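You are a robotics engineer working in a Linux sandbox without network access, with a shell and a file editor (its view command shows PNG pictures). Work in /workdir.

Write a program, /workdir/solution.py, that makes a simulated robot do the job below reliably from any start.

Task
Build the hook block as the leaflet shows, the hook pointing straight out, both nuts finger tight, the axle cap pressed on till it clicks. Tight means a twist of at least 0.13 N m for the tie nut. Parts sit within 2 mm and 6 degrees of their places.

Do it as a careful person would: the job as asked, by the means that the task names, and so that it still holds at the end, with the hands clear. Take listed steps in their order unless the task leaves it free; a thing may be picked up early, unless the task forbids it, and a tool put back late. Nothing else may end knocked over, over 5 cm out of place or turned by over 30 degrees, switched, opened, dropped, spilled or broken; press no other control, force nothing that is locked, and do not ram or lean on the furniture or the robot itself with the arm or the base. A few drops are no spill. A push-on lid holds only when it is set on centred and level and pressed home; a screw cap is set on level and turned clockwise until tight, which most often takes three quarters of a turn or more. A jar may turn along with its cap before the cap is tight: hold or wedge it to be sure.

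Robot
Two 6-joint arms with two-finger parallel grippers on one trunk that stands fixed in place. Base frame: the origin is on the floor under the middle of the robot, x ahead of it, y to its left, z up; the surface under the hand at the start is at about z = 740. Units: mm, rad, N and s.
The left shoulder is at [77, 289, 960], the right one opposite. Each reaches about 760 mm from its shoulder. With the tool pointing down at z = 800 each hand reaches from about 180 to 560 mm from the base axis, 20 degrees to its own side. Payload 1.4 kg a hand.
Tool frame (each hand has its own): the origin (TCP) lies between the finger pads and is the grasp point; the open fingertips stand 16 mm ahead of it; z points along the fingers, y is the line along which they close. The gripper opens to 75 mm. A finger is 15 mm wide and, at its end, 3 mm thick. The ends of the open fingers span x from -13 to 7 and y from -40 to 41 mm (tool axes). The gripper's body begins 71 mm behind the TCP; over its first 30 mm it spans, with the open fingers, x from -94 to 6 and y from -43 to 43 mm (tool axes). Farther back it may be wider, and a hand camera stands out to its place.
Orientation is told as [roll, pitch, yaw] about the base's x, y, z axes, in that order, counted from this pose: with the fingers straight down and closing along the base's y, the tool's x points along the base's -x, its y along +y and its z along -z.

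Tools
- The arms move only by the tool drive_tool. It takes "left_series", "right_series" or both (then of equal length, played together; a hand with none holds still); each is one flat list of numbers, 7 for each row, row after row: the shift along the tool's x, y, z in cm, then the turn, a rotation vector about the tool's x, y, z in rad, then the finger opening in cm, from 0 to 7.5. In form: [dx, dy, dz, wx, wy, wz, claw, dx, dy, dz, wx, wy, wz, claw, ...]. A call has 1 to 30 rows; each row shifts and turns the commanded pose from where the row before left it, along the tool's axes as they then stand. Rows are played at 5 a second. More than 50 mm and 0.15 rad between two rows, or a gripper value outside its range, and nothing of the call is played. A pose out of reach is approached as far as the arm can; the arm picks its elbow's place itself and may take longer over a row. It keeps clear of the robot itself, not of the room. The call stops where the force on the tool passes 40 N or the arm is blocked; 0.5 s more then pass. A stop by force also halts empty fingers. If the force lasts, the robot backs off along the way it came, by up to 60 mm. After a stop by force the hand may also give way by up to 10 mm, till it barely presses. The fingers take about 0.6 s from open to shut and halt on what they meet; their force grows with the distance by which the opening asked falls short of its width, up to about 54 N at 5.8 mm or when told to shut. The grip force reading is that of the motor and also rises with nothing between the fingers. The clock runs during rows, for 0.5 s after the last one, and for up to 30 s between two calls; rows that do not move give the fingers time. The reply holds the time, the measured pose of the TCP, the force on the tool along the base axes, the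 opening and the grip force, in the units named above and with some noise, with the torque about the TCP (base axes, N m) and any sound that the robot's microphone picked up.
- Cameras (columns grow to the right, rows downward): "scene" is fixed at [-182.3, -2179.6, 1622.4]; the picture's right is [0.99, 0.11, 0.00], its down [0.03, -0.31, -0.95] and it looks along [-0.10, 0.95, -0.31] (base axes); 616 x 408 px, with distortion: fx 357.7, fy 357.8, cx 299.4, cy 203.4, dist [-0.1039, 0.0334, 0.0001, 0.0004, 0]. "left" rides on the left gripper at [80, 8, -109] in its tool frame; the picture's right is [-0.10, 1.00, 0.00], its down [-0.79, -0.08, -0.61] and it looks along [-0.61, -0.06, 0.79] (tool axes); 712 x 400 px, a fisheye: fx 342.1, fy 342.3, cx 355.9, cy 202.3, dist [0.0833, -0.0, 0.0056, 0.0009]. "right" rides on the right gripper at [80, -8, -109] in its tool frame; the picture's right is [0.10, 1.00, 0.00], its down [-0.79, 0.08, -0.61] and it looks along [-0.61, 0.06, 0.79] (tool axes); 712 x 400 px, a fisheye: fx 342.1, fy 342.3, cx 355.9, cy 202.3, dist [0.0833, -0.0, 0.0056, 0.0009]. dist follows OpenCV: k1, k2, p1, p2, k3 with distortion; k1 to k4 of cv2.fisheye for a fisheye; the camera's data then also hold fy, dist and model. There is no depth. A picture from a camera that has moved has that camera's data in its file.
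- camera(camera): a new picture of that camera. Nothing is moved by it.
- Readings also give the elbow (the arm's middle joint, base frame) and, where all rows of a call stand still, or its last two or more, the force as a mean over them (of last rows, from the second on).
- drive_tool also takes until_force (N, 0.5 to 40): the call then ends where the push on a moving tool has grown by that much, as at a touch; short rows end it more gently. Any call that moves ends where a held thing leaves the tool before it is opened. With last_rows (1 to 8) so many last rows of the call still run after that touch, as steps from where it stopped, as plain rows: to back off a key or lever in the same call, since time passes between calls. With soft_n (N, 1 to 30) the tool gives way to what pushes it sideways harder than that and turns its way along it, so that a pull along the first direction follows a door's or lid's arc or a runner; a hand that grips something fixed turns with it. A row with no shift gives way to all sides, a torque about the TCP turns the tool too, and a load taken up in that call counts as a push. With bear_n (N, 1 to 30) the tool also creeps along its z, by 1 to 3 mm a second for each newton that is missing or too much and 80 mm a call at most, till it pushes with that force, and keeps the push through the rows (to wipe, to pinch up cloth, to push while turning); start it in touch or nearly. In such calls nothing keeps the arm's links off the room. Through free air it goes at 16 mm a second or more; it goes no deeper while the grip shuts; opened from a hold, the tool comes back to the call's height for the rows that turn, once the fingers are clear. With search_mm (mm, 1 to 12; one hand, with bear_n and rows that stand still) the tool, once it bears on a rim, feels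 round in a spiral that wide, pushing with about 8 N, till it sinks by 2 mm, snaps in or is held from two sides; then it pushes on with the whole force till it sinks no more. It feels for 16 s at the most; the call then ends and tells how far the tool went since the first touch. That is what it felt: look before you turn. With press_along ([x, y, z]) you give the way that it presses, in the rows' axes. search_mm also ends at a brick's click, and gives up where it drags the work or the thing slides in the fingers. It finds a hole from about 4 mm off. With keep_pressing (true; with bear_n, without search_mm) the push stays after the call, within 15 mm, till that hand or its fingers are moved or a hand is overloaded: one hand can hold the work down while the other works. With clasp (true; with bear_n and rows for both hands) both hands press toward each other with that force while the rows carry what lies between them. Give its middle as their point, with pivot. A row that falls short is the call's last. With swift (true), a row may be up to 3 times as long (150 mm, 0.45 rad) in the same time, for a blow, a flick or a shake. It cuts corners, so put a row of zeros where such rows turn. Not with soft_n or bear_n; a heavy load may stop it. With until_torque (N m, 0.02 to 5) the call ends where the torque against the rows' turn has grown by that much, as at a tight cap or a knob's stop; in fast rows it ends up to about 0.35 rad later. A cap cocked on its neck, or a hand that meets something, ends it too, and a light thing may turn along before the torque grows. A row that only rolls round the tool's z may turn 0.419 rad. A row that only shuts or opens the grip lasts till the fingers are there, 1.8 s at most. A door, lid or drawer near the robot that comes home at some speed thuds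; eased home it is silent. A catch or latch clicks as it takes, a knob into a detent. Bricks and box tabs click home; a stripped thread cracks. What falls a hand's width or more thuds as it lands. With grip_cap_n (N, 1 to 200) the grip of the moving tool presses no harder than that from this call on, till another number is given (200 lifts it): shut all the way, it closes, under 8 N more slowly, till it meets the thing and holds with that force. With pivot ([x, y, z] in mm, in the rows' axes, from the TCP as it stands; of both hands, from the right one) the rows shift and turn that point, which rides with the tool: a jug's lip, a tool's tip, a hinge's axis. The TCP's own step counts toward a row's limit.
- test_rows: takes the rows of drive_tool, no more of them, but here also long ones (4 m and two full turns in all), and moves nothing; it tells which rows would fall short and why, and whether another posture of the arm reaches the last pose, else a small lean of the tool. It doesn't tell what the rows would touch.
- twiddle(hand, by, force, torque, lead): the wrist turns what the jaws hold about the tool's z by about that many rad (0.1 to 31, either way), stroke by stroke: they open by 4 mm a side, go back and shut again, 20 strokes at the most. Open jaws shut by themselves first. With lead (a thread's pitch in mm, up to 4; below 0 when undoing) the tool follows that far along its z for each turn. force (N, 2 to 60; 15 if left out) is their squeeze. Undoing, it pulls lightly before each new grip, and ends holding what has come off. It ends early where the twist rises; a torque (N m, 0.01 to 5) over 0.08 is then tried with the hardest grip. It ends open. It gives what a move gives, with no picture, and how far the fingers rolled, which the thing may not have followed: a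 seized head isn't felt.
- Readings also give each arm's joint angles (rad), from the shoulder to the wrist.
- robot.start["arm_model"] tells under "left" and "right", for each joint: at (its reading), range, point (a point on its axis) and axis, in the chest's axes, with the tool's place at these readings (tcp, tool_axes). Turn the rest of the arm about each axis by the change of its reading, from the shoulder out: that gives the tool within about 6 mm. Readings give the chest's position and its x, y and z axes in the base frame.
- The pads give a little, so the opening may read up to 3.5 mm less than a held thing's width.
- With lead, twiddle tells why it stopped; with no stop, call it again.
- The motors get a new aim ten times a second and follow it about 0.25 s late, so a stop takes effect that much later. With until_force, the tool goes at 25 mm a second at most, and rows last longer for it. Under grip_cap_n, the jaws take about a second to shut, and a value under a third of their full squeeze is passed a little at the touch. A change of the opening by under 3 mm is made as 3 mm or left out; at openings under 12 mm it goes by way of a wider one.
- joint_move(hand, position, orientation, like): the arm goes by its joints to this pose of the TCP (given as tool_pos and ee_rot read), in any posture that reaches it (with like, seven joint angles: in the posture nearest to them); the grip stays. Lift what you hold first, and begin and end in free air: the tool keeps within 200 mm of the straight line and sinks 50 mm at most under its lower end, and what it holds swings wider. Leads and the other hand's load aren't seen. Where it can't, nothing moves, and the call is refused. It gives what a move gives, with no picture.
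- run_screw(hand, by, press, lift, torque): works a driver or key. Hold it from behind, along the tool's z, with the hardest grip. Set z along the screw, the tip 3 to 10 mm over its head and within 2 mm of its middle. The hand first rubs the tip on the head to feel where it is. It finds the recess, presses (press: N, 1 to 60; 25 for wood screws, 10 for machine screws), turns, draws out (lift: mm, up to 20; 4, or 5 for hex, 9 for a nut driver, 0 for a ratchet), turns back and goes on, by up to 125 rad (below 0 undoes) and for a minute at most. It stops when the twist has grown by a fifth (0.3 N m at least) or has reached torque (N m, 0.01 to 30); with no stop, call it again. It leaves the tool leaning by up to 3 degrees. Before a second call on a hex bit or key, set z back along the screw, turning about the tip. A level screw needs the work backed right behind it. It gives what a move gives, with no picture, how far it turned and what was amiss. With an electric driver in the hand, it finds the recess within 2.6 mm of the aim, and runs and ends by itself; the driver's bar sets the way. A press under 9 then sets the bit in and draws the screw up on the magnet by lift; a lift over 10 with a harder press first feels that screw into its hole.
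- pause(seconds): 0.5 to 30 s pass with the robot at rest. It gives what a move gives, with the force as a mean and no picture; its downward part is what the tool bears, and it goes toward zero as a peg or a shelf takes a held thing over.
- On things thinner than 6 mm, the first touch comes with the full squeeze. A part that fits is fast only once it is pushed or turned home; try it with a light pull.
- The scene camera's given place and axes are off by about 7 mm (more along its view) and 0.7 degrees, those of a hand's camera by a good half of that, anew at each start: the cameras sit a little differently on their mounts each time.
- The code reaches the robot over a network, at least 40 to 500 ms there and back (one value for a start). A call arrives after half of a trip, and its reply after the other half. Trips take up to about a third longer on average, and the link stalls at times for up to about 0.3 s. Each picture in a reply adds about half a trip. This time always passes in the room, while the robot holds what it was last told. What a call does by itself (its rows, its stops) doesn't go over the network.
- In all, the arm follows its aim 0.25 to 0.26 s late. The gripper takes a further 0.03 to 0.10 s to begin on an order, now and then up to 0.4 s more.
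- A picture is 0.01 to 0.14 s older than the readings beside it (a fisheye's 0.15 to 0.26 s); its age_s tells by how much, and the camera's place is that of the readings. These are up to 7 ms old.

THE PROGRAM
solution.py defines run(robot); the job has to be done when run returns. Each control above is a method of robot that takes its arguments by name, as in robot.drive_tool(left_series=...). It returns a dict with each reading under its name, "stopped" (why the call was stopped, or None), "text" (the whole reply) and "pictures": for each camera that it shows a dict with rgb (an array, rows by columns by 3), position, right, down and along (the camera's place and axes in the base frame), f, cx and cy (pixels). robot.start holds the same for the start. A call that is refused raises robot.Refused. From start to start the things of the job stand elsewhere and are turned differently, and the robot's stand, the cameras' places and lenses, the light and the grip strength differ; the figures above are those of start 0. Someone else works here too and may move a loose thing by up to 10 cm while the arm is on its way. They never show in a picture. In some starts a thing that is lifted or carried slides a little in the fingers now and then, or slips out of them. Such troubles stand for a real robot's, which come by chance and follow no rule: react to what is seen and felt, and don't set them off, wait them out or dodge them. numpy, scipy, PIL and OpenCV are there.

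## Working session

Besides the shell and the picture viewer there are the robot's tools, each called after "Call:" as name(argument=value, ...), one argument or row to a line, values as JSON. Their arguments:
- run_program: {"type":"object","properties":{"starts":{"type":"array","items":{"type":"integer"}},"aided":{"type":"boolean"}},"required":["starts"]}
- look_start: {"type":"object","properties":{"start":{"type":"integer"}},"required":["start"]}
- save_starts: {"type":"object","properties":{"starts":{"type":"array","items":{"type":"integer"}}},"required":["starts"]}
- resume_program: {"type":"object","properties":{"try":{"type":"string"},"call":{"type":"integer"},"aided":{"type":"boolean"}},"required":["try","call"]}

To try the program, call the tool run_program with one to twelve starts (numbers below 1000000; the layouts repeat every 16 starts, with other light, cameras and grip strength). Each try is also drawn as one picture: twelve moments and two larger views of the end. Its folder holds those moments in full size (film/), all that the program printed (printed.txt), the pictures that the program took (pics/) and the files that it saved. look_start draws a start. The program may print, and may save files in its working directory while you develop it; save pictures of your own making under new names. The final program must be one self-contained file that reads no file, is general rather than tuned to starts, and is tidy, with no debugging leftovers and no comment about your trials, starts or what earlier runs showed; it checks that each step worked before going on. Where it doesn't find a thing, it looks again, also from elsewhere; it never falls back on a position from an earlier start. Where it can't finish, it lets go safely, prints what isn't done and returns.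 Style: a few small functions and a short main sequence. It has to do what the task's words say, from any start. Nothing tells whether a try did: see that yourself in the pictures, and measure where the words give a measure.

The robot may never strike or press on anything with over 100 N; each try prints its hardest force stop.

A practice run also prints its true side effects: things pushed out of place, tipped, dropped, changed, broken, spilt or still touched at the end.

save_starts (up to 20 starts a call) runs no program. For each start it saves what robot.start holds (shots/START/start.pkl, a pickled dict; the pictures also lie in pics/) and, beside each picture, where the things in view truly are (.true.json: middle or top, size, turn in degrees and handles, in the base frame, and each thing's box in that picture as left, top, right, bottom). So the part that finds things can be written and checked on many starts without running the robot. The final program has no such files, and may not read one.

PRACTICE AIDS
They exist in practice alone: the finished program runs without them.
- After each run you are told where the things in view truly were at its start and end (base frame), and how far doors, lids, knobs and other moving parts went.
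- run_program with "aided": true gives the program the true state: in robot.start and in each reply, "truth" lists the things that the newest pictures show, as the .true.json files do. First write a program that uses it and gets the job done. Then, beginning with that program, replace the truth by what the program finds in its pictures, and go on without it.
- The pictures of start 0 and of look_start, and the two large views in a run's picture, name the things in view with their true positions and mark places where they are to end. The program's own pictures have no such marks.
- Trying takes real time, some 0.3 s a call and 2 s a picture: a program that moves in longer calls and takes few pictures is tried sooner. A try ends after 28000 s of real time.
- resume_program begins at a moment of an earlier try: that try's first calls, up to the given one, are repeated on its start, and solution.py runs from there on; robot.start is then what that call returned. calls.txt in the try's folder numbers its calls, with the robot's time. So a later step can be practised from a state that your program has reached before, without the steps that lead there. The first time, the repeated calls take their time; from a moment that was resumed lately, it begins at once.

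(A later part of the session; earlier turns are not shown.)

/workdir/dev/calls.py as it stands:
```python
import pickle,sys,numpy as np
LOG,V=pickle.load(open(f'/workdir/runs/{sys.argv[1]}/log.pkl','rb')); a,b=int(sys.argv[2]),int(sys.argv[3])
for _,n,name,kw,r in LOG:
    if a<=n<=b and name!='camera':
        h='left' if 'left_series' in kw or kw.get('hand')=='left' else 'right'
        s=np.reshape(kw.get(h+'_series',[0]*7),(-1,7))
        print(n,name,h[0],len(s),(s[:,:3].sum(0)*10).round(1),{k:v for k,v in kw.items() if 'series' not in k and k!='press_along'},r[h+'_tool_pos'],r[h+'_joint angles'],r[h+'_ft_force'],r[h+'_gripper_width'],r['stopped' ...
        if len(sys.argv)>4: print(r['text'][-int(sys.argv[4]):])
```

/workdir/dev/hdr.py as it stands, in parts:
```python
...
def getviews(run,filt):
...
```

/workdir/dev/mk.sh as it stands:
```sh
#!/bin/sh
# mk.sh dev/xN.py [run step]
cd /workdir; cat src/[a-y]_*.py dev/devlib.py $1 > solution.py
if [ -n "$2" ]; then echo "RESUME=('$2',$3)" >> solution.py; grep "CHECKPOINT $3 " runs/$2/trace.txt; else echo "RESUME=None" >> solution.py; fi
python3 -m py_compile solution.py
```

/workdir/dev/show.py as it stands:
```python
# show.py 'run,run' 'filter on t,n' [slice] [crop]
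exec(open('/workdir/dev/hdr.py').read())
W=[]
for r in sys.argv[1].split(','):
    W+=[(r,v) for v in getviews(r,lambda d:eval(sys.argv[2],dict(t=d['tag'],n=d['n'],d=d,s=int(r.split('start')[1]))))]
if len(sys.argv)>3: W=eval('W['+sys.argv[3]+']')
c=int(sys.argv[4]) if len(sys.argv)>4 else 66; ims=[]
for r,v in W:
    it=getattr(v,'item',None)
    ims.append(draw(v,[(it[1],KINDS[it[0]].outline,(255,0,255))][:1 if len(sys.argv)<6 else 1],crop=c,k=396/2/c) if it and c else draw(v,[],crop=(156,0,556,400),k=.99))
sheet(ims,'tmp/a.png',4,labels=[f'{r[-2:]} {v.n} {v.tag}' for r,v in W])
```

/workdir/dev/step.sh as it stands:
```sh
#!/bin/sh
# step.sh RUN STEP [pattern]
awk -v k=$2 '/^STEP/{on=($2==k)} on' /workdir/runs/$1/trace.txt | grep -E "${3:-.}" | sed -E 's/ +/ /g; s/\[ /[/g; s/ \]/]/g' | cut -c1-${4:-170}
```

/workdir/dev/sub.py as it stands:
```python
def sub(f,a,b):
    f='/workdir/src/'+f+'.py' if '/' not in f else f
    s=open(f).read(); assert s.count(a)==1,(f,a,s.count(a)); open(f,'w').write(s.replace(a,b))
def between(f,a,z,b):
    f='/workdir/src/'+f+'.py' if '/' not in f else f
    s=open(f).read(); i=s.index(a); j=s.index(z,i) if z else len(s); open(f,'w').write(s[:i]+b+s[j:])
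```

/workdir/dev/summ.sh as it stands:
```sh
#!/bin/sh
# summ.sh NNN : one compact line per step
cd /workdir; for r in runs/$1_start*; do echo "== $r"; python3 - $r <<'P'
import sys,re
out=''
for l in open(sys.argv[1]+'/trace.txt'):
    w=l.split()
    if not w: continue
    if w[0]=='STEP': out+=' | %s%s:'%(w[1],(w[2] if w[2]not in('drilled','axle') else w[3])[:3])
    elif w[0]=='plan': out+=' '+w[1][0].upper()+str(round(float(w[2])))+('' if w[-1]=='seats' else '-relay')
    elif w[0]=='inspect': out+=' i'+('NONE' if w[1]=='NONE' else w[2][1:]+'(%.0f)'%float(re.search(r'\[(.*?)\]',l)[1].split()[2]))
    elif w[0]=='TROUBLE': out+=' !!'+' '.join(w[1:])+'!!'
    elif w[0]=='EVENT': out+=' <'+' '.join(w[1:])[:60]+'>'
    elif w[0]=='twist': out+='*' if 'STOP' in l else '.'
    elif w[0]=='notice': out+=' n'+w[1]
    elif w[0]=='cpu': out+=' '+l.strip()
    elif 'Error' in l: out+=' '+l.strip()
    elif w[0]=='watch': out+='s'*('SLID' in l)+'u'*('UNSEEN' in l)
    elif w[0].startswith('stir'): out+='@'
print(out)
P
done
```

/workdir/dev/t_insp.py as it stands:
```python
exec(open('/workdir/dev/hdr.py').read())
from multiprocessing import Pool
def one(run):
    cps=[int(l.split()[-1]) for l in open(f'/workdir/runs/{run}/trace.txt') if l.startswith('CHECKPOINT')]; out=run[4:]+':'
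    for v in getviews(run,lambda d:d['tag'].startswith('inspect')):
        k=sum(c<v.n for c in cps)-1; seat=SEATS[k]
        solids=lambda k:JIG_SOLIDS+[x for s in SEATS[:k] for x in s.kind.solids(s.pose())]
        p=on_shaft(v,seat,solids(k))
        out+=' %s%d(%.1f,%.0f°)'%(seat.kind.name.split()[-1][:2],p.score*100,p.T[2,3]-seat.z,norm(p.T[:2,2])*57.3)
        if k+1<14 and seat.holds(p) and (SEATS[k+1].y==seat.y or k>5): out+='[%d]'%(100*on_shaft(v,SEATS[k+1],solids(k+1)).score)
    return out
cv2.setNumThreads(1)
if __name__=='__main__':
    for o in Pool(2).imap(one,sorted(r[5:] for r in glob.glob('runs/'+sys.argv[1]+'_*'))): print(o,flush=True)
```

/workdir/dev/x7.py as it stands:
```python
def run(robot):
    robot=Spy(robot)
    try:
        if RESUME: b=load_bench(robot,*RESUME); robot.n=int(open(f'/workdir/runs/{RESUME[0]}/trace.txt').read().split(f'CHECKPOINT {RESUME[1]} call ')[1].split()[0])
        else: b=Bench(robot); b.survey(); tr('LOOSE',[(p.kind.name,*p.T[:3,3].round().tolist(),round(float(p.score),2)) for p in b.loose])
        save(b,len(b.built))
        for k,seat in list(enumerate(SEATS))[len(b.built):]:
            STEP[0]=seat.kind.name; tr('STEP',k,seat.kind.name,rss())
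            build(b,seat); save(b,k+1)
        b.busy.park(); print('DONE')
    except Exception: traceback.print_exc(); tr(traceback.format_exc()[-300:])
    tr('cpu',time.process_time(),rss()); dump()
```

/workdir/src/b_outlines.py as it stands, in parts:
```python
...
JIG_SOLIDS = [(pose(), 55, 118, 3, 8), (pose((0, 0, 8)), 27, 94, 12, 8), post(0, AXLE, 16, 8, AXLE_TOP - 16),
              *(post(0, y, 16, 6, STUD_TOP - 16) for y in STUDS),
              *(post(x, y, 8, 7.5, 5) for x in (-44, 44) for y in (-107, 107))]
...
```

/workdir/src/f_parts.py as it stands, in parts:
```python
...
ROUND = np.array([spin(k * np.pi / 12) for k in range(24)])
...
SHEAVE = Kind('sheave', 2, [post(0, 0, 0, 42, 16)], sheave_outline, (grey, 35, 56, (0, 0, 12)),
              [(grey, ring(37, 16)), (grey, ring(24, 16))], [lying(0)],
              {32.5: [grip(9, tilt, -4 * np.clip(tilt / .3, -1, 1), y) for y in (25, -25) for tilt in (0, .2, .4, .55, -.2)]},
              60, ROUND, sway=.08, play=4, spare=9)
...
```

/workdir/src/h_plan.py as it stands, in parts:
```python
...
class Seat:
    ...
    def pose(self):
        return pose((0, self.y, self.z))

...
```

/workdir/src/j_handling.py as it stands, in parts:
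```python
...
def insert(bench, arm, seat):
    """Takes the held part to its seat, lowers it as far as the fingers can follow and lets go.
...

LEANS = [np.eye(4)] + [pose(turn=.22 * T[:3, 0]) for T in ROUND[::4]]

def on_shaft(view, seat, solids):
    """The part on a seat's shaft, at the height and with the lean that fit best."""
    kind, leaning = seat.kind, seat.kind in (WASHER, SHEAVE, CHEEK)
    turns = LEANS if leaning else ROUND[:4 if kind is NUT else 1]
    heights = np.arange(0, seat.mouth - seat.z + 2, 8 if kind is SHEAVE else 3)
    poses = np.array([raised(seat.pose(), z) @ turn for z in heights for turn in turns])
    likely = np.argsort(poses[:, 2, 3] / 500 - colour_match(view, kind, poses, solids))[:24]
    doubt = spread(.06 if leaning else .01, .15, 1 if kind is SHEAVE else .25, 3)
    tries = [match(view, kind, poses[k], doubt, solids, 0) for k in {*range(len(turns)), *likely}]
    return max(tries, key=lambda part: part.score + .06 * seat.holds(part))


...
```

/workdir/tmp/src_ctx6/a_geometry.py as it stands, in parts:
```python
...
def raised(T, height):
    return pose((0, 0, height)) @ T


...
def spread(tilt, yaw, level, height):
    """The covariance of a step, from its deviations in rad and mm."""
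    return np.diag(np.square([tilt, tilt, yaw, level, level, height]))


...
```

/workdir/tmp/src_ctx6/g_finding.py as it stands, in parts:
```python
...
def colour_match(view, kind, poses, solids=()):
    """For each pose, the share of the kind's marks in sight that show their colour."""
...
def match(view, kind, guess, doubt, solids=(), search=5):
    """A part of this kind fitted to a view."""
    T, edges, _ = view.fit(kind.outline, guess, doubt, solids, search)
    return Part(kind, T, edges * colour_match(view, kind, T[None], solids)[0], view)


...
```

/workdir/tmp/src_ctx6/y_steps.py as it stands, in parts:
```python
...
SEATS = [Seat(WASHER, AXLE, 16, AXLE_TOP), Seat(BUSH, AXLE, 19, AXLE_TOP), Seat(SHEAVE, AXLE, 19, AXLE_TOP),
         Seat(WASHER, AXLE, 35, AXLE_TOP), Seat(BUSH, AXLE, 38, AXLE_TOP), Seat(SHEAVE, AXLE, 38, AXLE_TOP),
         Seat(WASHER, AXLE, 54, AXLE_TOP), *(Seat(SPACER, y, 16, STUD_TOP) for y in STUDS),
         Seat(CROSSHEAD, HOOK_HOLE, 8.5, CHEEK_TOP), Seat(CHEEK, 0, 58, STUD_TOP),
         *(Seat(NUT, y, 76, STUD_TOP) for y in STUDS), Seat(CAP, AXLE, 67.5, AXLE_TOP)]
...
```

```bash
cd /workdir && cat > tmp/t2.py <<'E'
exec(open('/workdir/dev/hdr.py').read())
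ims=[];lab=[]
for run in ('033_start4','033_start8','033_start11','033_start2','033_start3','030_start13','030_start5','030_start7','030_start1','030_start11'):
    cps=[int(l.split()[-1]) for l in open(f'/workdir/runs/{run}/trace.txt') if l.startswith('CHECKPOINT')]
    for v in getviews(run,lambda d:d['tag'].startswith('inspect sheave')):
        k=sum(c<v.n for c in cps)-1; seat=SEATS[k]
        solids=JIG_SOLIDS+[x for s in SEATS[:k] for x in s.kind.solids(s.pose())]
        J=[np.array([*t['centre'][:2],740.]) for t in v.truth if t['name']=='studded cheek']
        tr=[t for t in v.truth if t['name']=='sheave' and norm((t['centre']-J[0])[:2]-(0,24))<10] if J else []
        t=max(tr,key=lambda t:t['centre'][2]) if tr else None
        t0=time.process_time(); p=on_shaft(v,seat,solids); dt=time.process_time()-t0
        P=[raised(seat.pose(),z)@L for z in (0,4,8,12) for L in [np.eye(4)]+[pose(turn=a*T[:3,0]) for T in ROUND[::3] for a in (.15,.28)]]
        b=max((match(v,SHEAVE,T,spread(.06,.15,1,3),solids,0) for T in P),key=lambda p:p.score)
        print(run,v.n,'true',t and (t['centre'][2]-748-seat.z,t['tilt']),'now %.2f %.1f %.0f'%(p.score,p.T[2,3]-seat.z,norm(p.T[:2,2])*57.3),'best %.2f %.1f %.0f'%(b.score,b.T[2,3]-seat.z,norm(b.T[:2,2])*57.3),(b.T[:2,3]-(0,24)).round(1),(b.T[:2,2]).round(2),'%.1fs'%dt)
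E
python3 tmp/t2.py
```

```text
033_start4 108 true None now 0.04 -1.2 2 best 0.05 1.1 8 [ 0.  -0.2] [0.   0.14] 0.2s
033_start4 110 true None now 0.05 -0.8 1 best 0.06 -0.7 10 [-0.  -0.3] [ 0.12 -0.12] 0.2s
033_start4 112 true None now 0.05 -1.3 1 best 0.08 -2.1 10 [-0.5 -0.1] [ 0.17 -0.04] 0.3s
033_start4 154 true None now 0.52 0.1 1 best 0.52 0.6 1 [-0.4 -0.1] [0.02 0.01] 0.3s
033_start4 257 true None now 0.34 0.2 3 best 0.47 10.8 17 [ 0.  -0.3] [0.27 0.11] 0.3s
033_start8 137 true None now 0.53 -0.1 1 best 0.55 0.3 2 [-0.4 -0. ] [0.02 0.03] 0.3s
033_start8 228 true None now 0.32 -1.5 1 best 0.55 11.1 15 [-0.1 -0.3] [-0.15  0.23] 0.2s
033_start8 238 true None now 0.48 8.5 9 best 0.52 8.1 7 [-0.4 -0.3] [0.11 0.06] 0.3s
033_start8 247 true None now 0.53 1.0 1 best 0.53 1.0 1 [-0.6 -0.2] [-0.01  0.01] 0.3s
033_start11 135 true None now 0.51 0.4 1 best 0.52 -0.1 3 [-0.1  0.2] [-0.03  0.04] 0.3s
033_start11 233 true None now 0.50 11.7 17 best 0.51 10.5 16 [-0.2  0.1] [ 0.23 -0.16] 0.2s
033_start2 128 true None now 0.60 11.0 16 best 0.62 10.6 16 [-0.3 -0. ] [ 0.22 -0.15] 0.3s
033_start2 138 true None now 0.53 7.7 9 best 0.55 7.7 8 [-0.1  0.2] [-0.03 -0.13] 0.3s
033_start2 148 true None now 0.47 0.3 1 best 0.49 0.7 3 [-0.3 -0.2] [0.03 0.04] 0.3s
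033_start2 275 true None now 0.48 -0.1 1 best 0.48 -0.1 1 [-0.3  0.3] [-0.   -0.02] 0.3s
033_start3 215 true None now 0.57 9.4 10 best 0.58 9.8 10 [-0.4  0.6] [-0.02 -0.17] 0.3s
033_start3 226 true None now 0.49 0.0 1 best 0.49 0.0 1 [0.1 0.2] [ 0.01 -0.02] 0.3s
030_start13 158 true None now 0.05 -0.4 2 best 0.07 -0.9 7 [-0.3 -0.5] [0.1  0.08] 0.3s
030_start13 160 true None now 0.07 -1.2 0 best 0.07 -1.2 0 [-0.1 -0.1] [ 0. -0.] 0.3s
030_start13 162 true None now 0.06 -1.5 1 best 0.06 -1.5 1 [-0.2 -0.1] [ 0.01 -0.02] 0.3s
030_start13 211 true None now 0.58 9.7 15 best 0.58 10.2 16 [-0.  -0.1] [ 0.24 -0.13] 0.3s
030_start13 226 true None now 0.52 7.4 5 best 0.53 8.7 8 [-0.6 -0.7] [0.08 0.12] 0.3s
030_start13 243 true None now 0.48 0.6 2 best 0.50 1.1 2 [-0.2 -0. ] [0.03 0.01] 0.3s
030_start13 354 true None now 0.45 0.0 1 best 0.49 0.4 2 [-0.4  0.4] [0.03 0.  ] 0.3s
030_start5 159 true None now 0.43 0.0 2 best 0.43 0.0 2 [-0.3  0.2] [ 0.01 -0.03] 0.3s
030_start5 272 true None now 0.49 0.6 2 best 0.49 0.6 2 [-0.5 -0.2] [ 0.   -0.04] 0.3s
030_start7 212 true None now 0.48 7.2 7 best 0.51 7.8 7 [-1.  0.] [0.12 0.  ] 0.3s
030_start7 227 true None now 0.48 5.3 4 best 0.48 5.3 4 [-0.4 -0.1] [0.02 0.06] 0.3s
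030_start7 241 true None now 0.51 2.1 3 best 0.52 2.5 5 [-0.2  0.3] [-0.06 -0.05] 0.3s
030_start7 408 true None now 0.46 -0.4 1 best 0.46 0.1 2 [-0.6  0. ] [0.02 0.01] 0.3s
030_start1 125 true None now 0.48 11.5 13 best 0.54 10.8 15 [0.  0.4] [-0.18 -0.2 ] 0.3s
030_start1 137 true None now 0.54 8.9 5 best 0.55 8.3 8 [-0.   0.1] [-0.14  0.05] 0.3s
030_start1 152 true None now 0.48 0.5 1 best 0.48 0.5 1 [-0. -0.] [ 0.   -0.02] 0.3s
030_start11 126 true None now 0.50 0.3 1 best 0.50 0.3 1 [-0.2 -0.2] [ 0.01 -0.02] 0.3s
030_start11 237 true None now 0.50 -0.4 1 best 0.50 -0.4 1 [-0.4 -0.2] [-0.   -0.02] 0.3s
```

```bash
cd /workdir && python3 - <<'E'
import sys; sys.path.insert(0,'dev')
from sub import *
sub('src/j_handling.py','[pose(turn=.22 * T[:3, 0]) for T in ROUND[::4]]','[pose(turn=lean * T[:3, 0]) for T in ROUND[::3] for lean in (.14, .28)]')
sub('src/j_handling.py','8 if kind is SHEAVE else 3)','3.6)')
sub('src/j_handling.py','{*range(len(turns)), *likely}','{*range(4 * len(turns)), *likely}')
E
time python3 dev/t_insp.py 033 2>&1 | cut -c1-420; time python3 dev/t_det.py "range(0,16)" | grep -v leaf | sed -E 's/.*(sh:[^s]*)sp:.*/\1/' | tr '\n' ' '
```

```text
multiprocessing.pool.RemoteTraceback: 
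"""
Traceback (most recent call last):
  File "/workdir/dev/t_insp.py", line 10, in one
    if k+1<14 and seat.holds(p) and (SEATS[k+1].y==seat.y or k>5): out+='[%d]'%(100*on_shaft(v,SEATS[k+1],solids(k+1)).score)
                                                                                    ~~~~~~~~^^^^^^^^^^^^^^^^^^^^^^^^^^
  File "/workdir/src/j_handling.py", line 167, in on_shaft
    tries = [match(view, kind, poses[k], doubt, solids, 0) for k in {*range(4 * len(turns)), *likely}]
                               ~~~~~^^^
IndexError: index 3 is out of bounds for axis 0 with size 3
"""

The above exception was the direct cause of the following exception:

Traceback (most recent call last):
  File "/workdir/dev/t_insp.py", line 14, in <module>
    for o in Pool(2).imap(one,sorted(r[5:] for r in glob.glob('runs/'+sys.argv[1]+'_*'))): print(o,flush=True)
             ~~~~~~~~~~~~^^^^^^^^^^^^^^^^^^^^^^^^^^^^^^^^^^^^^^^^^^^^^^^^^^^^^^^^^^^^^^^^
IndexError: index 3 is out of bounds for axis 0 with size 3
real	0m10.926s
user	0m20.877s
sys	0m0.350s
multiprocessing.pool.RemoteTraceback: 
"""
Traceback (most recent call last):
  File "/workdir/dev/t_det.py", line 5, in one
    V,T,J=dataset(s); t0=time.process_time(); out=[]
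          ~~~~~~~^^^
  File "<string>", line 4, in dataset
  File "<string>", line 23, in getlog
FileNotFoundError: [Errno 2] No such file or directory: '/workdir/runs/012_start0/log.pkl'
"""

The above exception was the direct cause of the following exception:

Traceback (most recent call last):
  File "/workdir/dev/t_det.py", line 21, in <module>
    for o in Pool(2).imap(one,eval(sys.argv[1])): print(o,flush=True)
             ~~~~~~~~~~~~^^^^^^^^^^^^^^^^^^^^^^^
FileNotFoundError: [Errno 2] No such file or directory: '/workdir/runs/012_start0/log.pkl'

real	0m0.554s
user	0m0.693s
sys	0m0.079s
```

```bash
cd /workdir && python3 - <<'E'
import sys; sys.path.insert(0,'dev')
from sub import *
sub('src/j_handling.py','''    likely = np.argsort(poses[:, 2, 3] / 500 - colour_match(view, kind, poses, solids))[:24]
''','''    likely = colour_match(view, kind, poses, solids) - poses[:, 2, 3] / 500 + (poses[:, 2, 3] < seat.z + 12)
''')
sub('src/j_handling.py','for k in {*range(4 * len(turns)), *likely}]','for k in np.argsort(-likely)[:4 * len(turns) + 24]]')
E
time python3 dev/t_insp.py 033 2>&1 | cut -c1-420; time python3 dev/t_det.py "range(1,17)" | grep -v leaf | sed -E 's/.*(sh:.*) sp:.*/\1/' | tr '\n' ' '
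```

```text
start11: wa79(-0.2,1°)[0] bu50(-1.4,0°)[6] sh52(-0.1,3°)[9] wa78(-0.6,1°)[0] bu48(-0.6,0°)[17] sh52(11.4,17°) wa72(11.1,10°) wa76(0.3,3°)[12] sp49(-0.9,0°)[11] sp46(-0.9,1°)[1] cr0(-1.5,0°)[2] cr0(-1.7,0°)[0] cr1(1.0,0°)[0] cr70(0.6,0°)[5] ch42(-0.7,1°)[2] nu57(-0.3,0°)[2] nu54(-0.7,0°)[0]
start2: wa77(-0.5,2°)[4] bu38(-1.2,0°)[4] sh61(10.4,16°) sh54(7.7,8°) sh49(0.7,3°)[10] wa69(-0.9,2°)[0] bu35(-0.4,0°)[17] sh47(-0.1,1°)[7] wa78(-0.6,2°)[4] sp42(-0.7,0°)[14] sp52(-1.6,0°)[1] cr66(0.4,1°)[0] ch45(-0.7,1°)[2] nu49(-1.2,0°)[1] nu43(-1.4,0°)[0] ca68(-0.4,0°)
start3: wa83(-0.3,0°)[3] bu5(14.7,0°) bu4(18.2,0°) bu6(20.0,0°) bu53(-1.1,0°)[4] sh57(9.7,10°) sh48(0.0,1°)[9] wa76(-0.3,1°)[0]
start4: wa77(-0.9,1°)[0] bu48(-0.8,0°)[6] sh4(-1.2,2°)[1] sh5(-0.8,1°)[1] sh4(-1.3,1°)[0] sh52(0.7,2°)[10] wa80(0.0,1°)[0] bu39(-0.4,0°)[19] sh47(10.1,15°) wa66(8.0,1°) wa75(-0.7,1°)[11] sp51(-1.0,0°)[13] sp55(-0.8,0°)[1] cr71(0.7,0°)[0] ch38(-0.3,1°)[2] nu2(3.4,0°)[2] nu1(-0.7,0°)[0] nu2(-1.1,0°)[4] nu58(-0.2,0°)[2]
start7: wa78(-0.6,1°)[0] bu38(0.6,0°)[4] sh48(-0.3,1°)[8] wa74(-1.0,1°)[0] bu40(-0.9,0°)[17] sh48(0.0,2°)[1] wa77(-0.8,2°)[8] sp50(-0.1,0°)[2] sp60(-0.7,0°)[2] cr69(0.5,1°)[0] ch40(-0.3,0°)[3]
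start8: wa80(-0.7,1°)[2] bu48(-0.9,0°)[5] sh53(0.3,1°)[8] wa80(-0.7,1°)[0] bu39(-0.6,0°)[18] sh55(11.0,15°) sh53(8.5,7°) sh53(1.0,1°)[9] wa16(-2.5,2°)[5] wa13(-1.5,1°)[2] wa10(-2.3,3°)[3]
sh: 76 76 sh: 73 75 sh: 73 77 sh: 77 78 sh: 79 80 sh: 80 75 sh: 75 76 sh: 78 78 sh: 77 77 sh: 75 68 sh: 70 75 sh: 74 78 sh: 65 77 sh: 75 70 sh: 77 76 sh: 75 67 
real	0m59.099s
user	1m42.966s
sys	0m0.695s

real	2m22.607s
user	4m33.168s
sys	0m1.400s
```

```bash
cd /workdir && df -h . | tail -1 && du -sh runs && sh dev/mk.sh dev/x7.py
```

```text
/dev/vda        252G  5.4G   76G   7% /
3.3G	runs
```

Call:
run_program(
  starts=[19,20,24,27],
  aided=true,
)

```text
start 19: the program ran to its end; ended at 1080 s after 471 calls; force stops 0; side effects: none; picture: runs/034_start19/film.png
truly, at the start (base frame, mm): sheave washer middle [375.0, 250.0, 741.0], turned 113.0 degrees; sheave bush middle [413.0, -143.0, 748.0], turned 0.0 degrees; rope sheave middle [444.0, 117.0, 748.0], turned 72.0 degrees; sheave washer middle [432.0, 229.0, 741.0], turned 125.0 degrees; sheave bush middle [402.0, -24.0, 748.0], turned -58.0 degrees; rope sheave middle [470.0, 366.0, 748.0], turned -122.0 degrees; sheave washer middle [499.0, 129.0, 750.0], turned -2.0 degrees; spacer tube middle [624.0, -149.0, 761.0], turned -52.0 degrees; spacer tube middle [690.0, -96.0, 761.0], turned -98.0 degrees; crosshead with hook middle [398.0, -485.0, 759.0], turned 82.0 degrees; drilled cheek middle [634.0, -401.0, 760.0], turned -105.0 degrees; tie nut middle [597.0, -228.0, 746.0], turned -108.0 degrees; tie nut middle [418.0, -207.0, 746.0], turned 70.0 degrees; axle cap middle [415.0, -354.0, 746.0], turned -51.0 degrees; studded cheek middle [515.0, -79.0, 786.0], turned -90.0 degrees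; hook rest middle [500.0, -340.0, 748.0], turned -90.0 degrees
truly, at the end (base frame, mm): sheave washer middle [515.0, -54.0, 795.0], turned 150.0 degrees; rope sheave middle [515.0, -55.0, 767.0], turned 66.0 degrees; rope sheave middle [515.0, -55.0, 786.0], turned -117.0 degrees; spacer tube middle [515.0, -108.0, 777.0], turned 8.0 degrees; spacer tube middle [515.0, -1.0, 777.0], turned -78.0 degrees; crosshead with hook middle [513.0, -188.0, 777.0], turned -90.0 degrees; drilled cheek middle [684.0, -430.0, 747.0], turned -123.0 degrees; tie nut middle [418.0, -207.0, 746.0], turned 70.0 degrees; axle cap middle [415.0, -354.0, 746.0], turned -51.0 degrees; long washer rest middle [600.0, 190.0, 748.0], turned -90.0 degrees; hook rest middle [500.0, -340.0, 748.0], turned -90.0 degrees
Traceback (most recent call last):
  File "solution.py", line 1552, in run
    build(b,seat); save(b,k+1)
    ~~~~~^^^^^^^^
  File "solution.py", line 1447, in build
    part = fill(bench, seat)
  File "solution.py", line 1439, in fill
    bench.search(seat.kind)
    ~~~~~~~~~~~~^^^^^^^^^^^
  File "solution.py", line 1127, in search
    raise Trouble(f'no {kind.name} was found')
<run_path>.Trouble: no drilled cheek was found

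start 20: the program ran to its end; ended at 986 s after 454 calls; force stops 0; side effects: none; picture: runs/034_start20/film.png
truly, at the start (base frame, mm): sheave washer middle [336.0, 276.0, 741.0], turned -133.0 degrees; sheave bush middle [400.0, 235.0, 748.0], turned -17.0 degrees; rope sheave middle [446.0, 127.0, 748.0], turned -102.0 degrees; sheave washer middle [401.0, 294.0, 741.0], turned -146.0 degrees; sheave bush middle [571.0, -135.0, 748.0], turned -153.0 degrees; rope sheave middle [646.0, 216.0, 748.0], turned 18.0 degrees; sheave washer middle [306.0, 99.0, 741.0], turned 22.0 degrees; spacer tube middle [653.0, 3.0, 761.0], turned -16.0 degrees; spacer tube middle [366.0, -356.0, 761.0], turned 133.0 degrees; crosshead with hook middle [360.0, -215.0, 761.0], turned 79.0 degrees; drilled cheek middle [551.0, -408.0, 760.0], turned -93.0 degrees; tie nut middle [356.0, -61.0, 746.0], turned -29.0 degrees; tie nut middle [310.0, -227.0, 746.0], turned 80.0 degrees; hook rest middle [450.0, -340.0, 748.0], turned -90.0 degrees; studded cheek middle [465.0, -79.0, 786.0], turned -90.0 degrees; long washer rest middle [550.0, 190.0, 748.0], turned -90.0 degrees
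truly, at the end (base frame, mm): rope sheave middle [465.0, -55.0, 767.0], turned -88.0 degrees; rope sheave middle [465.0, -55.0, 786.0], turned -3.0 degrees; spacer tube middle [465.0, -1.0, 777.0], turned -75.0 degrees; spacer tube middle [464.0, -109.0, 777.0], turned 58.0 degrees; crosshead with hook middle [248.0, -138.0, 747.0], turned -179.0 degrees; drilled cheek middle [551.0, -408.0, 760.0], turned -93.0 degrees; tie nut middle [310.0, -227.0, 746.0], turned 80.0 degrees; axle cap middle [623.0, -207.0, 746.0], turned 126.0 degrees; hook rest middle [450.0, -340.0, 748.0], turned -90.0 degrees; cheek rest middle [551.0, -408.0, 748.0], turned -93.0 degrees; studded cheek middle [465.0, -79.0, 786.0], turned -90.0 degrees
Traceback (most recent call last):
  File "solution.py", line 1552, in run
    build(b,seat); save(b,k+1)
    ~~~~~^^^^^^^^
  File "solution.py", line 1447, in build
    part = fill(bench, seat)
  File "solution.py", line 1439, in fill
    bench.search(seat.kind)
    ~~~~~~~~~~~~^^^^^^^^^^^
  File "solution.py", line 1127, in search
    raise Trouble(f'no {kind.name} was found')
<run_path>.Trouble: no crosshead was found

start 24: the program ran to its end; ended at 1806 s after 875 calls; force stops 0; side effects: none; picture: runs/034_start24/film.png
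truly, at the start (base frame, mm): sheave washer middle [290.0, 183.0, 741.0], turned 15.0 degrees; sheave bush middle [734.0, 141.0, 748.0], turned 32.0 degrees; rope sheave middle [447.0, 253.0, 748.0], turned 98.0 degrees; sheave washer middle [443.0, 176.0, 741.0], turned 179.0 degrees; sheave bush middle [293.0, -5.0, 748.0], turned -176.0 degrees; rope sheave middle [336.0, 298.0, 748.0], turned 0.0 degrees; sheave washer middle [606.0, 181.0, 741.0], turned -118.0 degrees; spacer tube middle [331.0, 131.0, 761.0], turned 30.0 degrees; spacer tube middle [622.0, -21.0, 761.0], turned -142.0 degrees; crosshead with hook middle [333.0, -199.0, 760.0], turned 103.0 degrees; drilled cheek middle [553.0, -411.0, 760.0], turned -109.0 degrees; tie nut middle [322.0, -48.0, 746.0], turned 89.0 degrees; tie nut middle [376.0, -48.0, 746.0], turned -15.0 degrees; axle cap middle [499.0, -245.0, 746.0], turned -84.0 degrees; studded cheek middle [465.0, -79.0, 786.0], turned -90.0 degrees; long washer rest middle [550.0, 190.0, 748.0], turned -90.0 degrees
truly, at the end (base frame, mm): rope sheave middle [465.0, -55.0, 767.0], turned 98.0 degrees; rope sheave middle [465.0, -55.0, 786.0], turned -135.0 degrees; sheave washer middle [465.0, -55.0, 795.0], turned -177.0 degrees; spacer tube middle [465.0, -109.0, 777.0], turned 16.0 degrees; spacer tube middle [465.0, -1.0, 777.0], turned 158.0 degrees; crosshead with hook middle [464.0, -188.0, 777.0], turned -90.0 degrees; drilled cheek middle [465.0, -78.0, 802.0], turned -90.0 degrees; tie nut middle [465.0, -109.0, 812.0], turned -165.0 degrees; tie nut middle [465.0, -1.0, 812.0], turned 17.0 degrees; axle cap middle [465.0, -55.0, 813.0], turned -114.0 degrees; hook rest middle [450.0, -340.0, 748.0], turned -90.0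 degrees; cheek rest middle [553.0, -411.0, 748.0], turned -109.0 degrees
DONE

start 27: the program ran to its end; ended at 1676 s after 823 calls; force stops 0; side effects: none; picture: runs/034_start27/film.png
truly, at the start (base frame, mm): sheave washer middle [273.0, 17.0, 741.0], turned -90.0 degrees; sheave bush middle [271.0, -37.0, 748.0], turned 175.0 degrees; rope sheave middle [329.0, 57.0, 748.0], turned -69.0 degrees; sheave washer middle [374.0, 24.0, 750.0], turned -68.0 degrees; sheave bush middle [444.0, 262.0, 748.0], turned 116.0 degrees; rope sheave middle [280.0, 190.0, 748.0], turned -160.0 degrees; sheave washer middle [554.0, -73.0, 741.0], turned -57.0 degrees; spacer tube middle [647.0, 55.0, 761.0], turned -26.0 degrees; spacer tube middle [516.0, -252.0, 761.0], turned -65.0 degrees; crosshead with hook middle [275.0, -137.0, 759.0], turned 105.0 degrees; drilled cheek middle [535.0, -404.0, 760.0], turned -73.0 degrees; tie nut middle [325.0, -415.0, 746.0], turned 135.0 degrees; tie nut middle [243.0, -429.0, 746.0], turned 151.0 degrees; axle cap middle [298.0, -309.0, 746.0], turned 161.0 degrees; hook rest middle [400.0, -390.0, 748.0], turned -90.0 degrees; studded cheek middle [415.0, -129.0, 786.0], turned -90.0 degrees
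truly, at the end (base frame, mm): sheave washer middle [415.0, -105.0, 795.0], turned -15.0 degrees; rope sheave middle [414.0, -105.0, 767.0], turned -120.0 degrees; rope sheave middle [415.0, -105.0, 786.0], turned -45.0 degrees; spacer tube middle [415.0, -51.0, 777.0], turned -85.0 degrees; spacer tube middle [415.0, -158.0, 777.0], turned -71.0 degrees; crosshead with hook middle [414.0, -237.0, 777.0], turned -90.0 degrees; drilled cheek middle [416.0, -129.0, 802.0], turned -90.0 degrees; tie nut middle [415.0, -159.0, 812.0], turned -103.0 degrees; tie nut middle [415.0, -51.0, 812.0], turned -45.0 degrees; axle cap middle [415.0, -105.0, 813.0], turned -123.0 degrees; hook rest middle [400.0, -390.0, 748.0], turned -90.0 degrees; cheek rest middle [535.0, -404.0, 748.0], turned -73.0 degrees; studded cheek middle [415.0, -129.0, 786.0], turned -90.0 degrees
DONE
```

```bash
cd /workdir && sh dev/summ.sh 034; sh dev/step.sh 034_start19 10 | head -50
```

```text
== runs/034_start19
 | 0was: L6@@ i.76(-0) | 1bus: R7@ i.50(-1) | 2she: R8s@ i.56(-0) | 3was: L7@@ i.75(-1) | 4bus: R7@ i.44(-1) | 5she: L7s@ i.53(-1) | 6was: L7@ i.72(-1) | 7spa: R6@ i.50(-1) | 8spa: R9@@@ i.55(-0) | 9cro: R4@ i.69(0) | 10che: R10 !!the fingers missed the drilled cheek!! R16 n1 !!the drilled cheek is no longer in its place!! n6 n6 n6 n6 n6 n6 !!no drilled cheek was found!! cpu 92.630283574 ['369996', '369996']
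== runs/034_start20
 | 0was: R6@ i.81(-0) | 1bus: R5@ i.50(-1) | 2she: L7@ i.53(11) i.55(7) i.52(1) | 3was: L6@ i.73(-1) | 4bus: L7@ i.35(-0) | 5she: L7@ i.46(-0) | 6was: L6@ i.76(-1) | 7spa: R6@ i.59(-1) | 8spa: L9@ i.46(-1) | 9cro: R23-relay L15-relay n1 !!the crosshead is no longer in its place!! n6 n6 n6 n6 n6 n6 !!no crosshead was found!! cpu 117.52100097 ['393868', '369208']
== runs/034_start24
 | 0was: L6@ i.75(-0) | 1bus: R6@ i.39(-0) | 2she: L7@ i.45(-0) | 3was: L6@ i.75(-1) | 4bus: L12@@@ i.42(0) | 5she: L6@ i.54(0) | 6was: L7@ i.77(-0) | 7spa: R6@ i.46(0) | 8spa: L8@ i.50(-0) | 9cro: R5@ i.61(0) | 10che: R5@ i.44(-0) | 11nut: R5@ i.59(-0)..................** | 12nut: R6@ i.62(0)....................................** | 13cap: R6@ i.72(0) <#873 snap None> cpu 107.696298366 ['342436', '342436']
== runs/034_start27
 | 0was: R6@ i.78(-0) | 1bus: R6s@ i.56(-1) | 2she: R6@ i.53(0) | 3was: R5@ i.80(-1) | 4bus: L7@ i.48(-1) | 5she: L6s@ i.48(6) i.55(0) | 6was: R5 n1 !!the washer is no longer in its place!! R8@ i.78(-1) | 7spa: R5 <#285 None stopped in row 6 (right hand): the held thing left> !!the spacer left the fingers!! iNONE n6 R5@ i.54(-1) | 8spa: L8@ i.48(-1) | 9cro: R6s !!the crosshead lies badly in the fingers!! R4s !!the crosshead lies badly in the fingers!! R4@ i.74(0) | 10che: R6 <#454 None stopped in row 4 (right hand): the held thing left> !!the arm was stopped!! i.39(-0) | 11nut: R5@ i.52(-0)..................** | 12nut: R6@ i.48(0)..................** | 13cap: R5@ i.78(0) <#821 snap None> cpu 116.571113991 ['381740', '343688']
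STEP 10 drilled cheek ['331220', '331220']
 plan right 10.2 at [118. -321. 16.] tilts 0.62 0.60 goal [0. 0. 68.] seats
 locate #382 [119.4 -320.6 13.9] true-est [-0.4 -1.4 2.1] tilt 0/0
 locate #384 [118.8 -320.1 13.7] true-est [0.2 -1.9 2.3] tilt 0/0
 jaws0 #390 tip [122.1 -312. 16.7] load [129.4 -309.3 -10.3] F [2.5, -2.0, 6.6] w 0.0 
 jaws74 #391 tip [120.7 -310.3 15.4] load [127.9 -307.4 -11.6] F [-0.5, 0.7, -1.1] w 74.3 
 shift[0. 0. 90.7] #392 tip [120.1 -314.2 101.] load [127.2 -311.7 73.9] F [-1.3, -0.1, -0.8] w 74.3 
TROUBLE the fingers missed the drilled cheek
 shift[0 0 30] #393 tip [121.2 -313.9 132.9] load [128.4 -311.5 105.8] F [-5.0, 2.4, -0.8] w 74.3 
 plan right 15.6 at [119. -320. 14.] tilts 0.77 0.75 goal [0. 0. 68.] seats
 notice 1 []
TROUBLE the drilled cheek is no longer in its place
 shift[0. 0. 41.3] #396 tip [118.9 -318.7 108.9] load [127.2 -311.7 82.9] F [-6.7, 2.1, 0.1] w 74.3 
 notice 6 []
 notice 6 []
 notice 6 []
 notice 6 []
 notice 6 []
 notice 6 []
TROUBLE no drilled cheek was found
e "solution.py", line 1447, in build
 part = fill(bench, seat)
 File "solution.py", line 1439, in fill
 bench.search(seat.kind)
 ~~~~~~~~~~~~^^^^^^^^^^^
 File "solution.py", line 1127, in search
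 raise Trouble(f'no {kind.name} was found')
<run_path>.Trouble: no drilled cheek was found
cpu 92.630283574 ['369996', '369996']
```

```bash
cd /workdir && sh dev/step.sh 034_start20 9 | head -70
```

```text
STEP 9 crosshead ['333256', '333256']
 plan right 22.8 at [-140. -170. 18.] tilts 0.10 0.15 goal [-160. -88. 18.] RELAY
 locate #362 [-140.9 -170. 19.2] true-est [0.8 0. -0.2] tilt 90/89
 locate #364 [-141.1 -169.6 19.1] true-est [1.2 -0.5 -0.2] tilt 90/89
 jaws0 #367 tip [-114.7 -175. 27.2] load [-113.4 -173.6 7.3] F [-0.7, -0.9, 0.7] w 43.7 
 shift[0 0 30] #369 tip [-112.9 -176.2 53.3] load [-138.7 -170.7 44.5] F [0.7, 0.0, -6.4] w 43.7 
 took #368 0.58 off [-0.4 -0.3 -0. -0.1 0. 0.3] w 43.7 true-est [2.6 -2.7 24.1] tilt 90/89
 press3 #372 tip [-159.5 -62.5 29.3] load [-160.7 -89.1 21.2] F [1.5, 1.4, 2.0] w 43.7 
 jaws58.0 #373 tip [-165.3 -66.3 30.5] load [-166.6 -93. 22.9] F [-1.3, -1.5, 1.1] w 57.8 
 shift[0. 0. 72.8] #374 tip [-164.8 -66.1 102.2] load [-166.1 -92.8 94.8] F [0.5, 0.7, -1.7] w 57.8 
 plan left 15.4 at [-160. -88. 18.] tilts 0.78 0.83 goal [-166. 183. 1.] RELAY
 notice 1 []
TROUBLE the crosshead is no longer in its place
 shift[0 0 30] #379 tip [-160.6 -55.3 108.4] load [-164.1 -48.5 85.1] F [0.4, -0.1, -1.4] w 74.7 
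 notice 6 []
 notice 6 []
 notice 6 []
 notice 6 []
 notice 6 []
 notice 6 []
TROUBLE no crosshead was found
 File "solution.py", line 1447, in build
 part = fill(bench, seat)
 File "solution.py", line 1439, in fill
 bench.search(seat.kind)
 ~~~~~~~~~~~~^^^^^^^^^^^
 File "solution.py", line 1127, in search
 raise Trouble(f'no {kind.name} was found')
<run_path>.Trouble: no crosshead was found
cpu 117.52100097 ['393868', '369208']
```

```bash
cd /workdir && ls -l --time-style=full-iso runs/034_start*/{solution.py,log.pkl} | awk '{print $7,$9}'; python3 dev/show.py 034_start19 '380<n<402' : 0; grep -E "^ ?(38[0-9]|39[0-2]) " runs/034_start19/calls.txt | tr '\n' ';'; python3 dev/calls.py 034_start19 383 392 | cut -c1-260
```

```text
22:51:36.356119216 runs/034_start19/log.pkl
22:27:51.766506797 runs/034_start19/solution.py
22:48:08.420112787 runs/034_start20/log.pkl
22:27:43.497661537 runs/034_start20/solution.py
23:48:02.196223903 runs/034_start24/log.pkl
22:27:51.126661401 runs/034_start24/solution.py
23:37:36.772204565 runs/034_start27/log.pkl
22:27:52.357305444 runs/034_start27/solution.py
380 873.7 s camera;381 878.8 s drive_tool;382 879.1 s camera;383 881.6 s drive_tool;384 882.0 s camera;385 884.0 s drive_tool;386 885.8 s drive_tool;387 887.5 s drive_tool;388 889.2 s drive_tool;389 891.3 s drive_tool;390 893.9 s drive_tool;391 896.2 s drive_tool;392 899.2 s drive_tool;383 drive_tool r 6 [17.9  7.1 27.4] {} [630.0, -403.4, 793.2] [-0.248, 1.091, 0.0, 0.962, 0.675, 1.103, -1.119] [-9.5, 2.8, 0.6] 74.8  
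385 drive_tool r 4 [1.1 1.1 2.1] {} [629.3, -403.3, 790.5] [-0.25, 1.094, 0.0, 0.97, 0.665, 1.098, -1.119] [0.8, -1.1, 1.0] 74.8  
386 drive_tool r 4 [-0.5  0.   0.1] {} [630.2, -402.0, 789.8] [-0.248, 1.094, 0.0, 0.97, 0.661, 1.098, -1.119] [-0.2, 1.1, -1.1] 74.8  
387 drive_tool r 4 [ 0.1 -0.1 -0.6] {} [628.9, -402.4, 789.7] [-0.248, 1.093, 0.0, 0.974, 0.663, 1.098, -1.119] [2.0, -0.2, -0.2] 74.8  
388 drive_tool r 4 [-0.3 -0.5 -0.3] {} [630.0, -402.5, 790.9] [-0.246, 1.094, 0.0, 0.967, 0.667, 1.105, -1.119] [0.6, 0.4, 0.1] 74.8  
389 drive_tool r 6 [12.6  4.1 17.9] {} [629.6, -402.4, 770.2] [-0.246, 1.124, 0.0, 0.993, 0.611, 1.105, -1.119] [-0.9, -0.5, 0.6] 74.8  
390 drive_tool r 7 [0. 0. 0.] {'grip_cap_n': 60} [631.1, -397.8, 773.3] [-0.243, 1.119, 0.0, 0.995, 0.609, 1.086, -1.112] [2.5, -2.0, 6.6] 0.0  
391 drive_tool r 3 [0. 0. 0.] {} [629.8, -396.2, 771.9] [-0.243, 1.119, 0.0, 1.0, 0.609, 1.08, -1.112] [-0.5, 0.7, -1.1] 74.3  
392 drive_tool r 10 [-51.5 -15.  -73.4] {} [629.0, -399.5, 857.8] [-0.244, 1.03, 0.0, 0.82, 0.881, 1.098, -1.114] [-1.3, -0.1, -0.8] 74.3  
```

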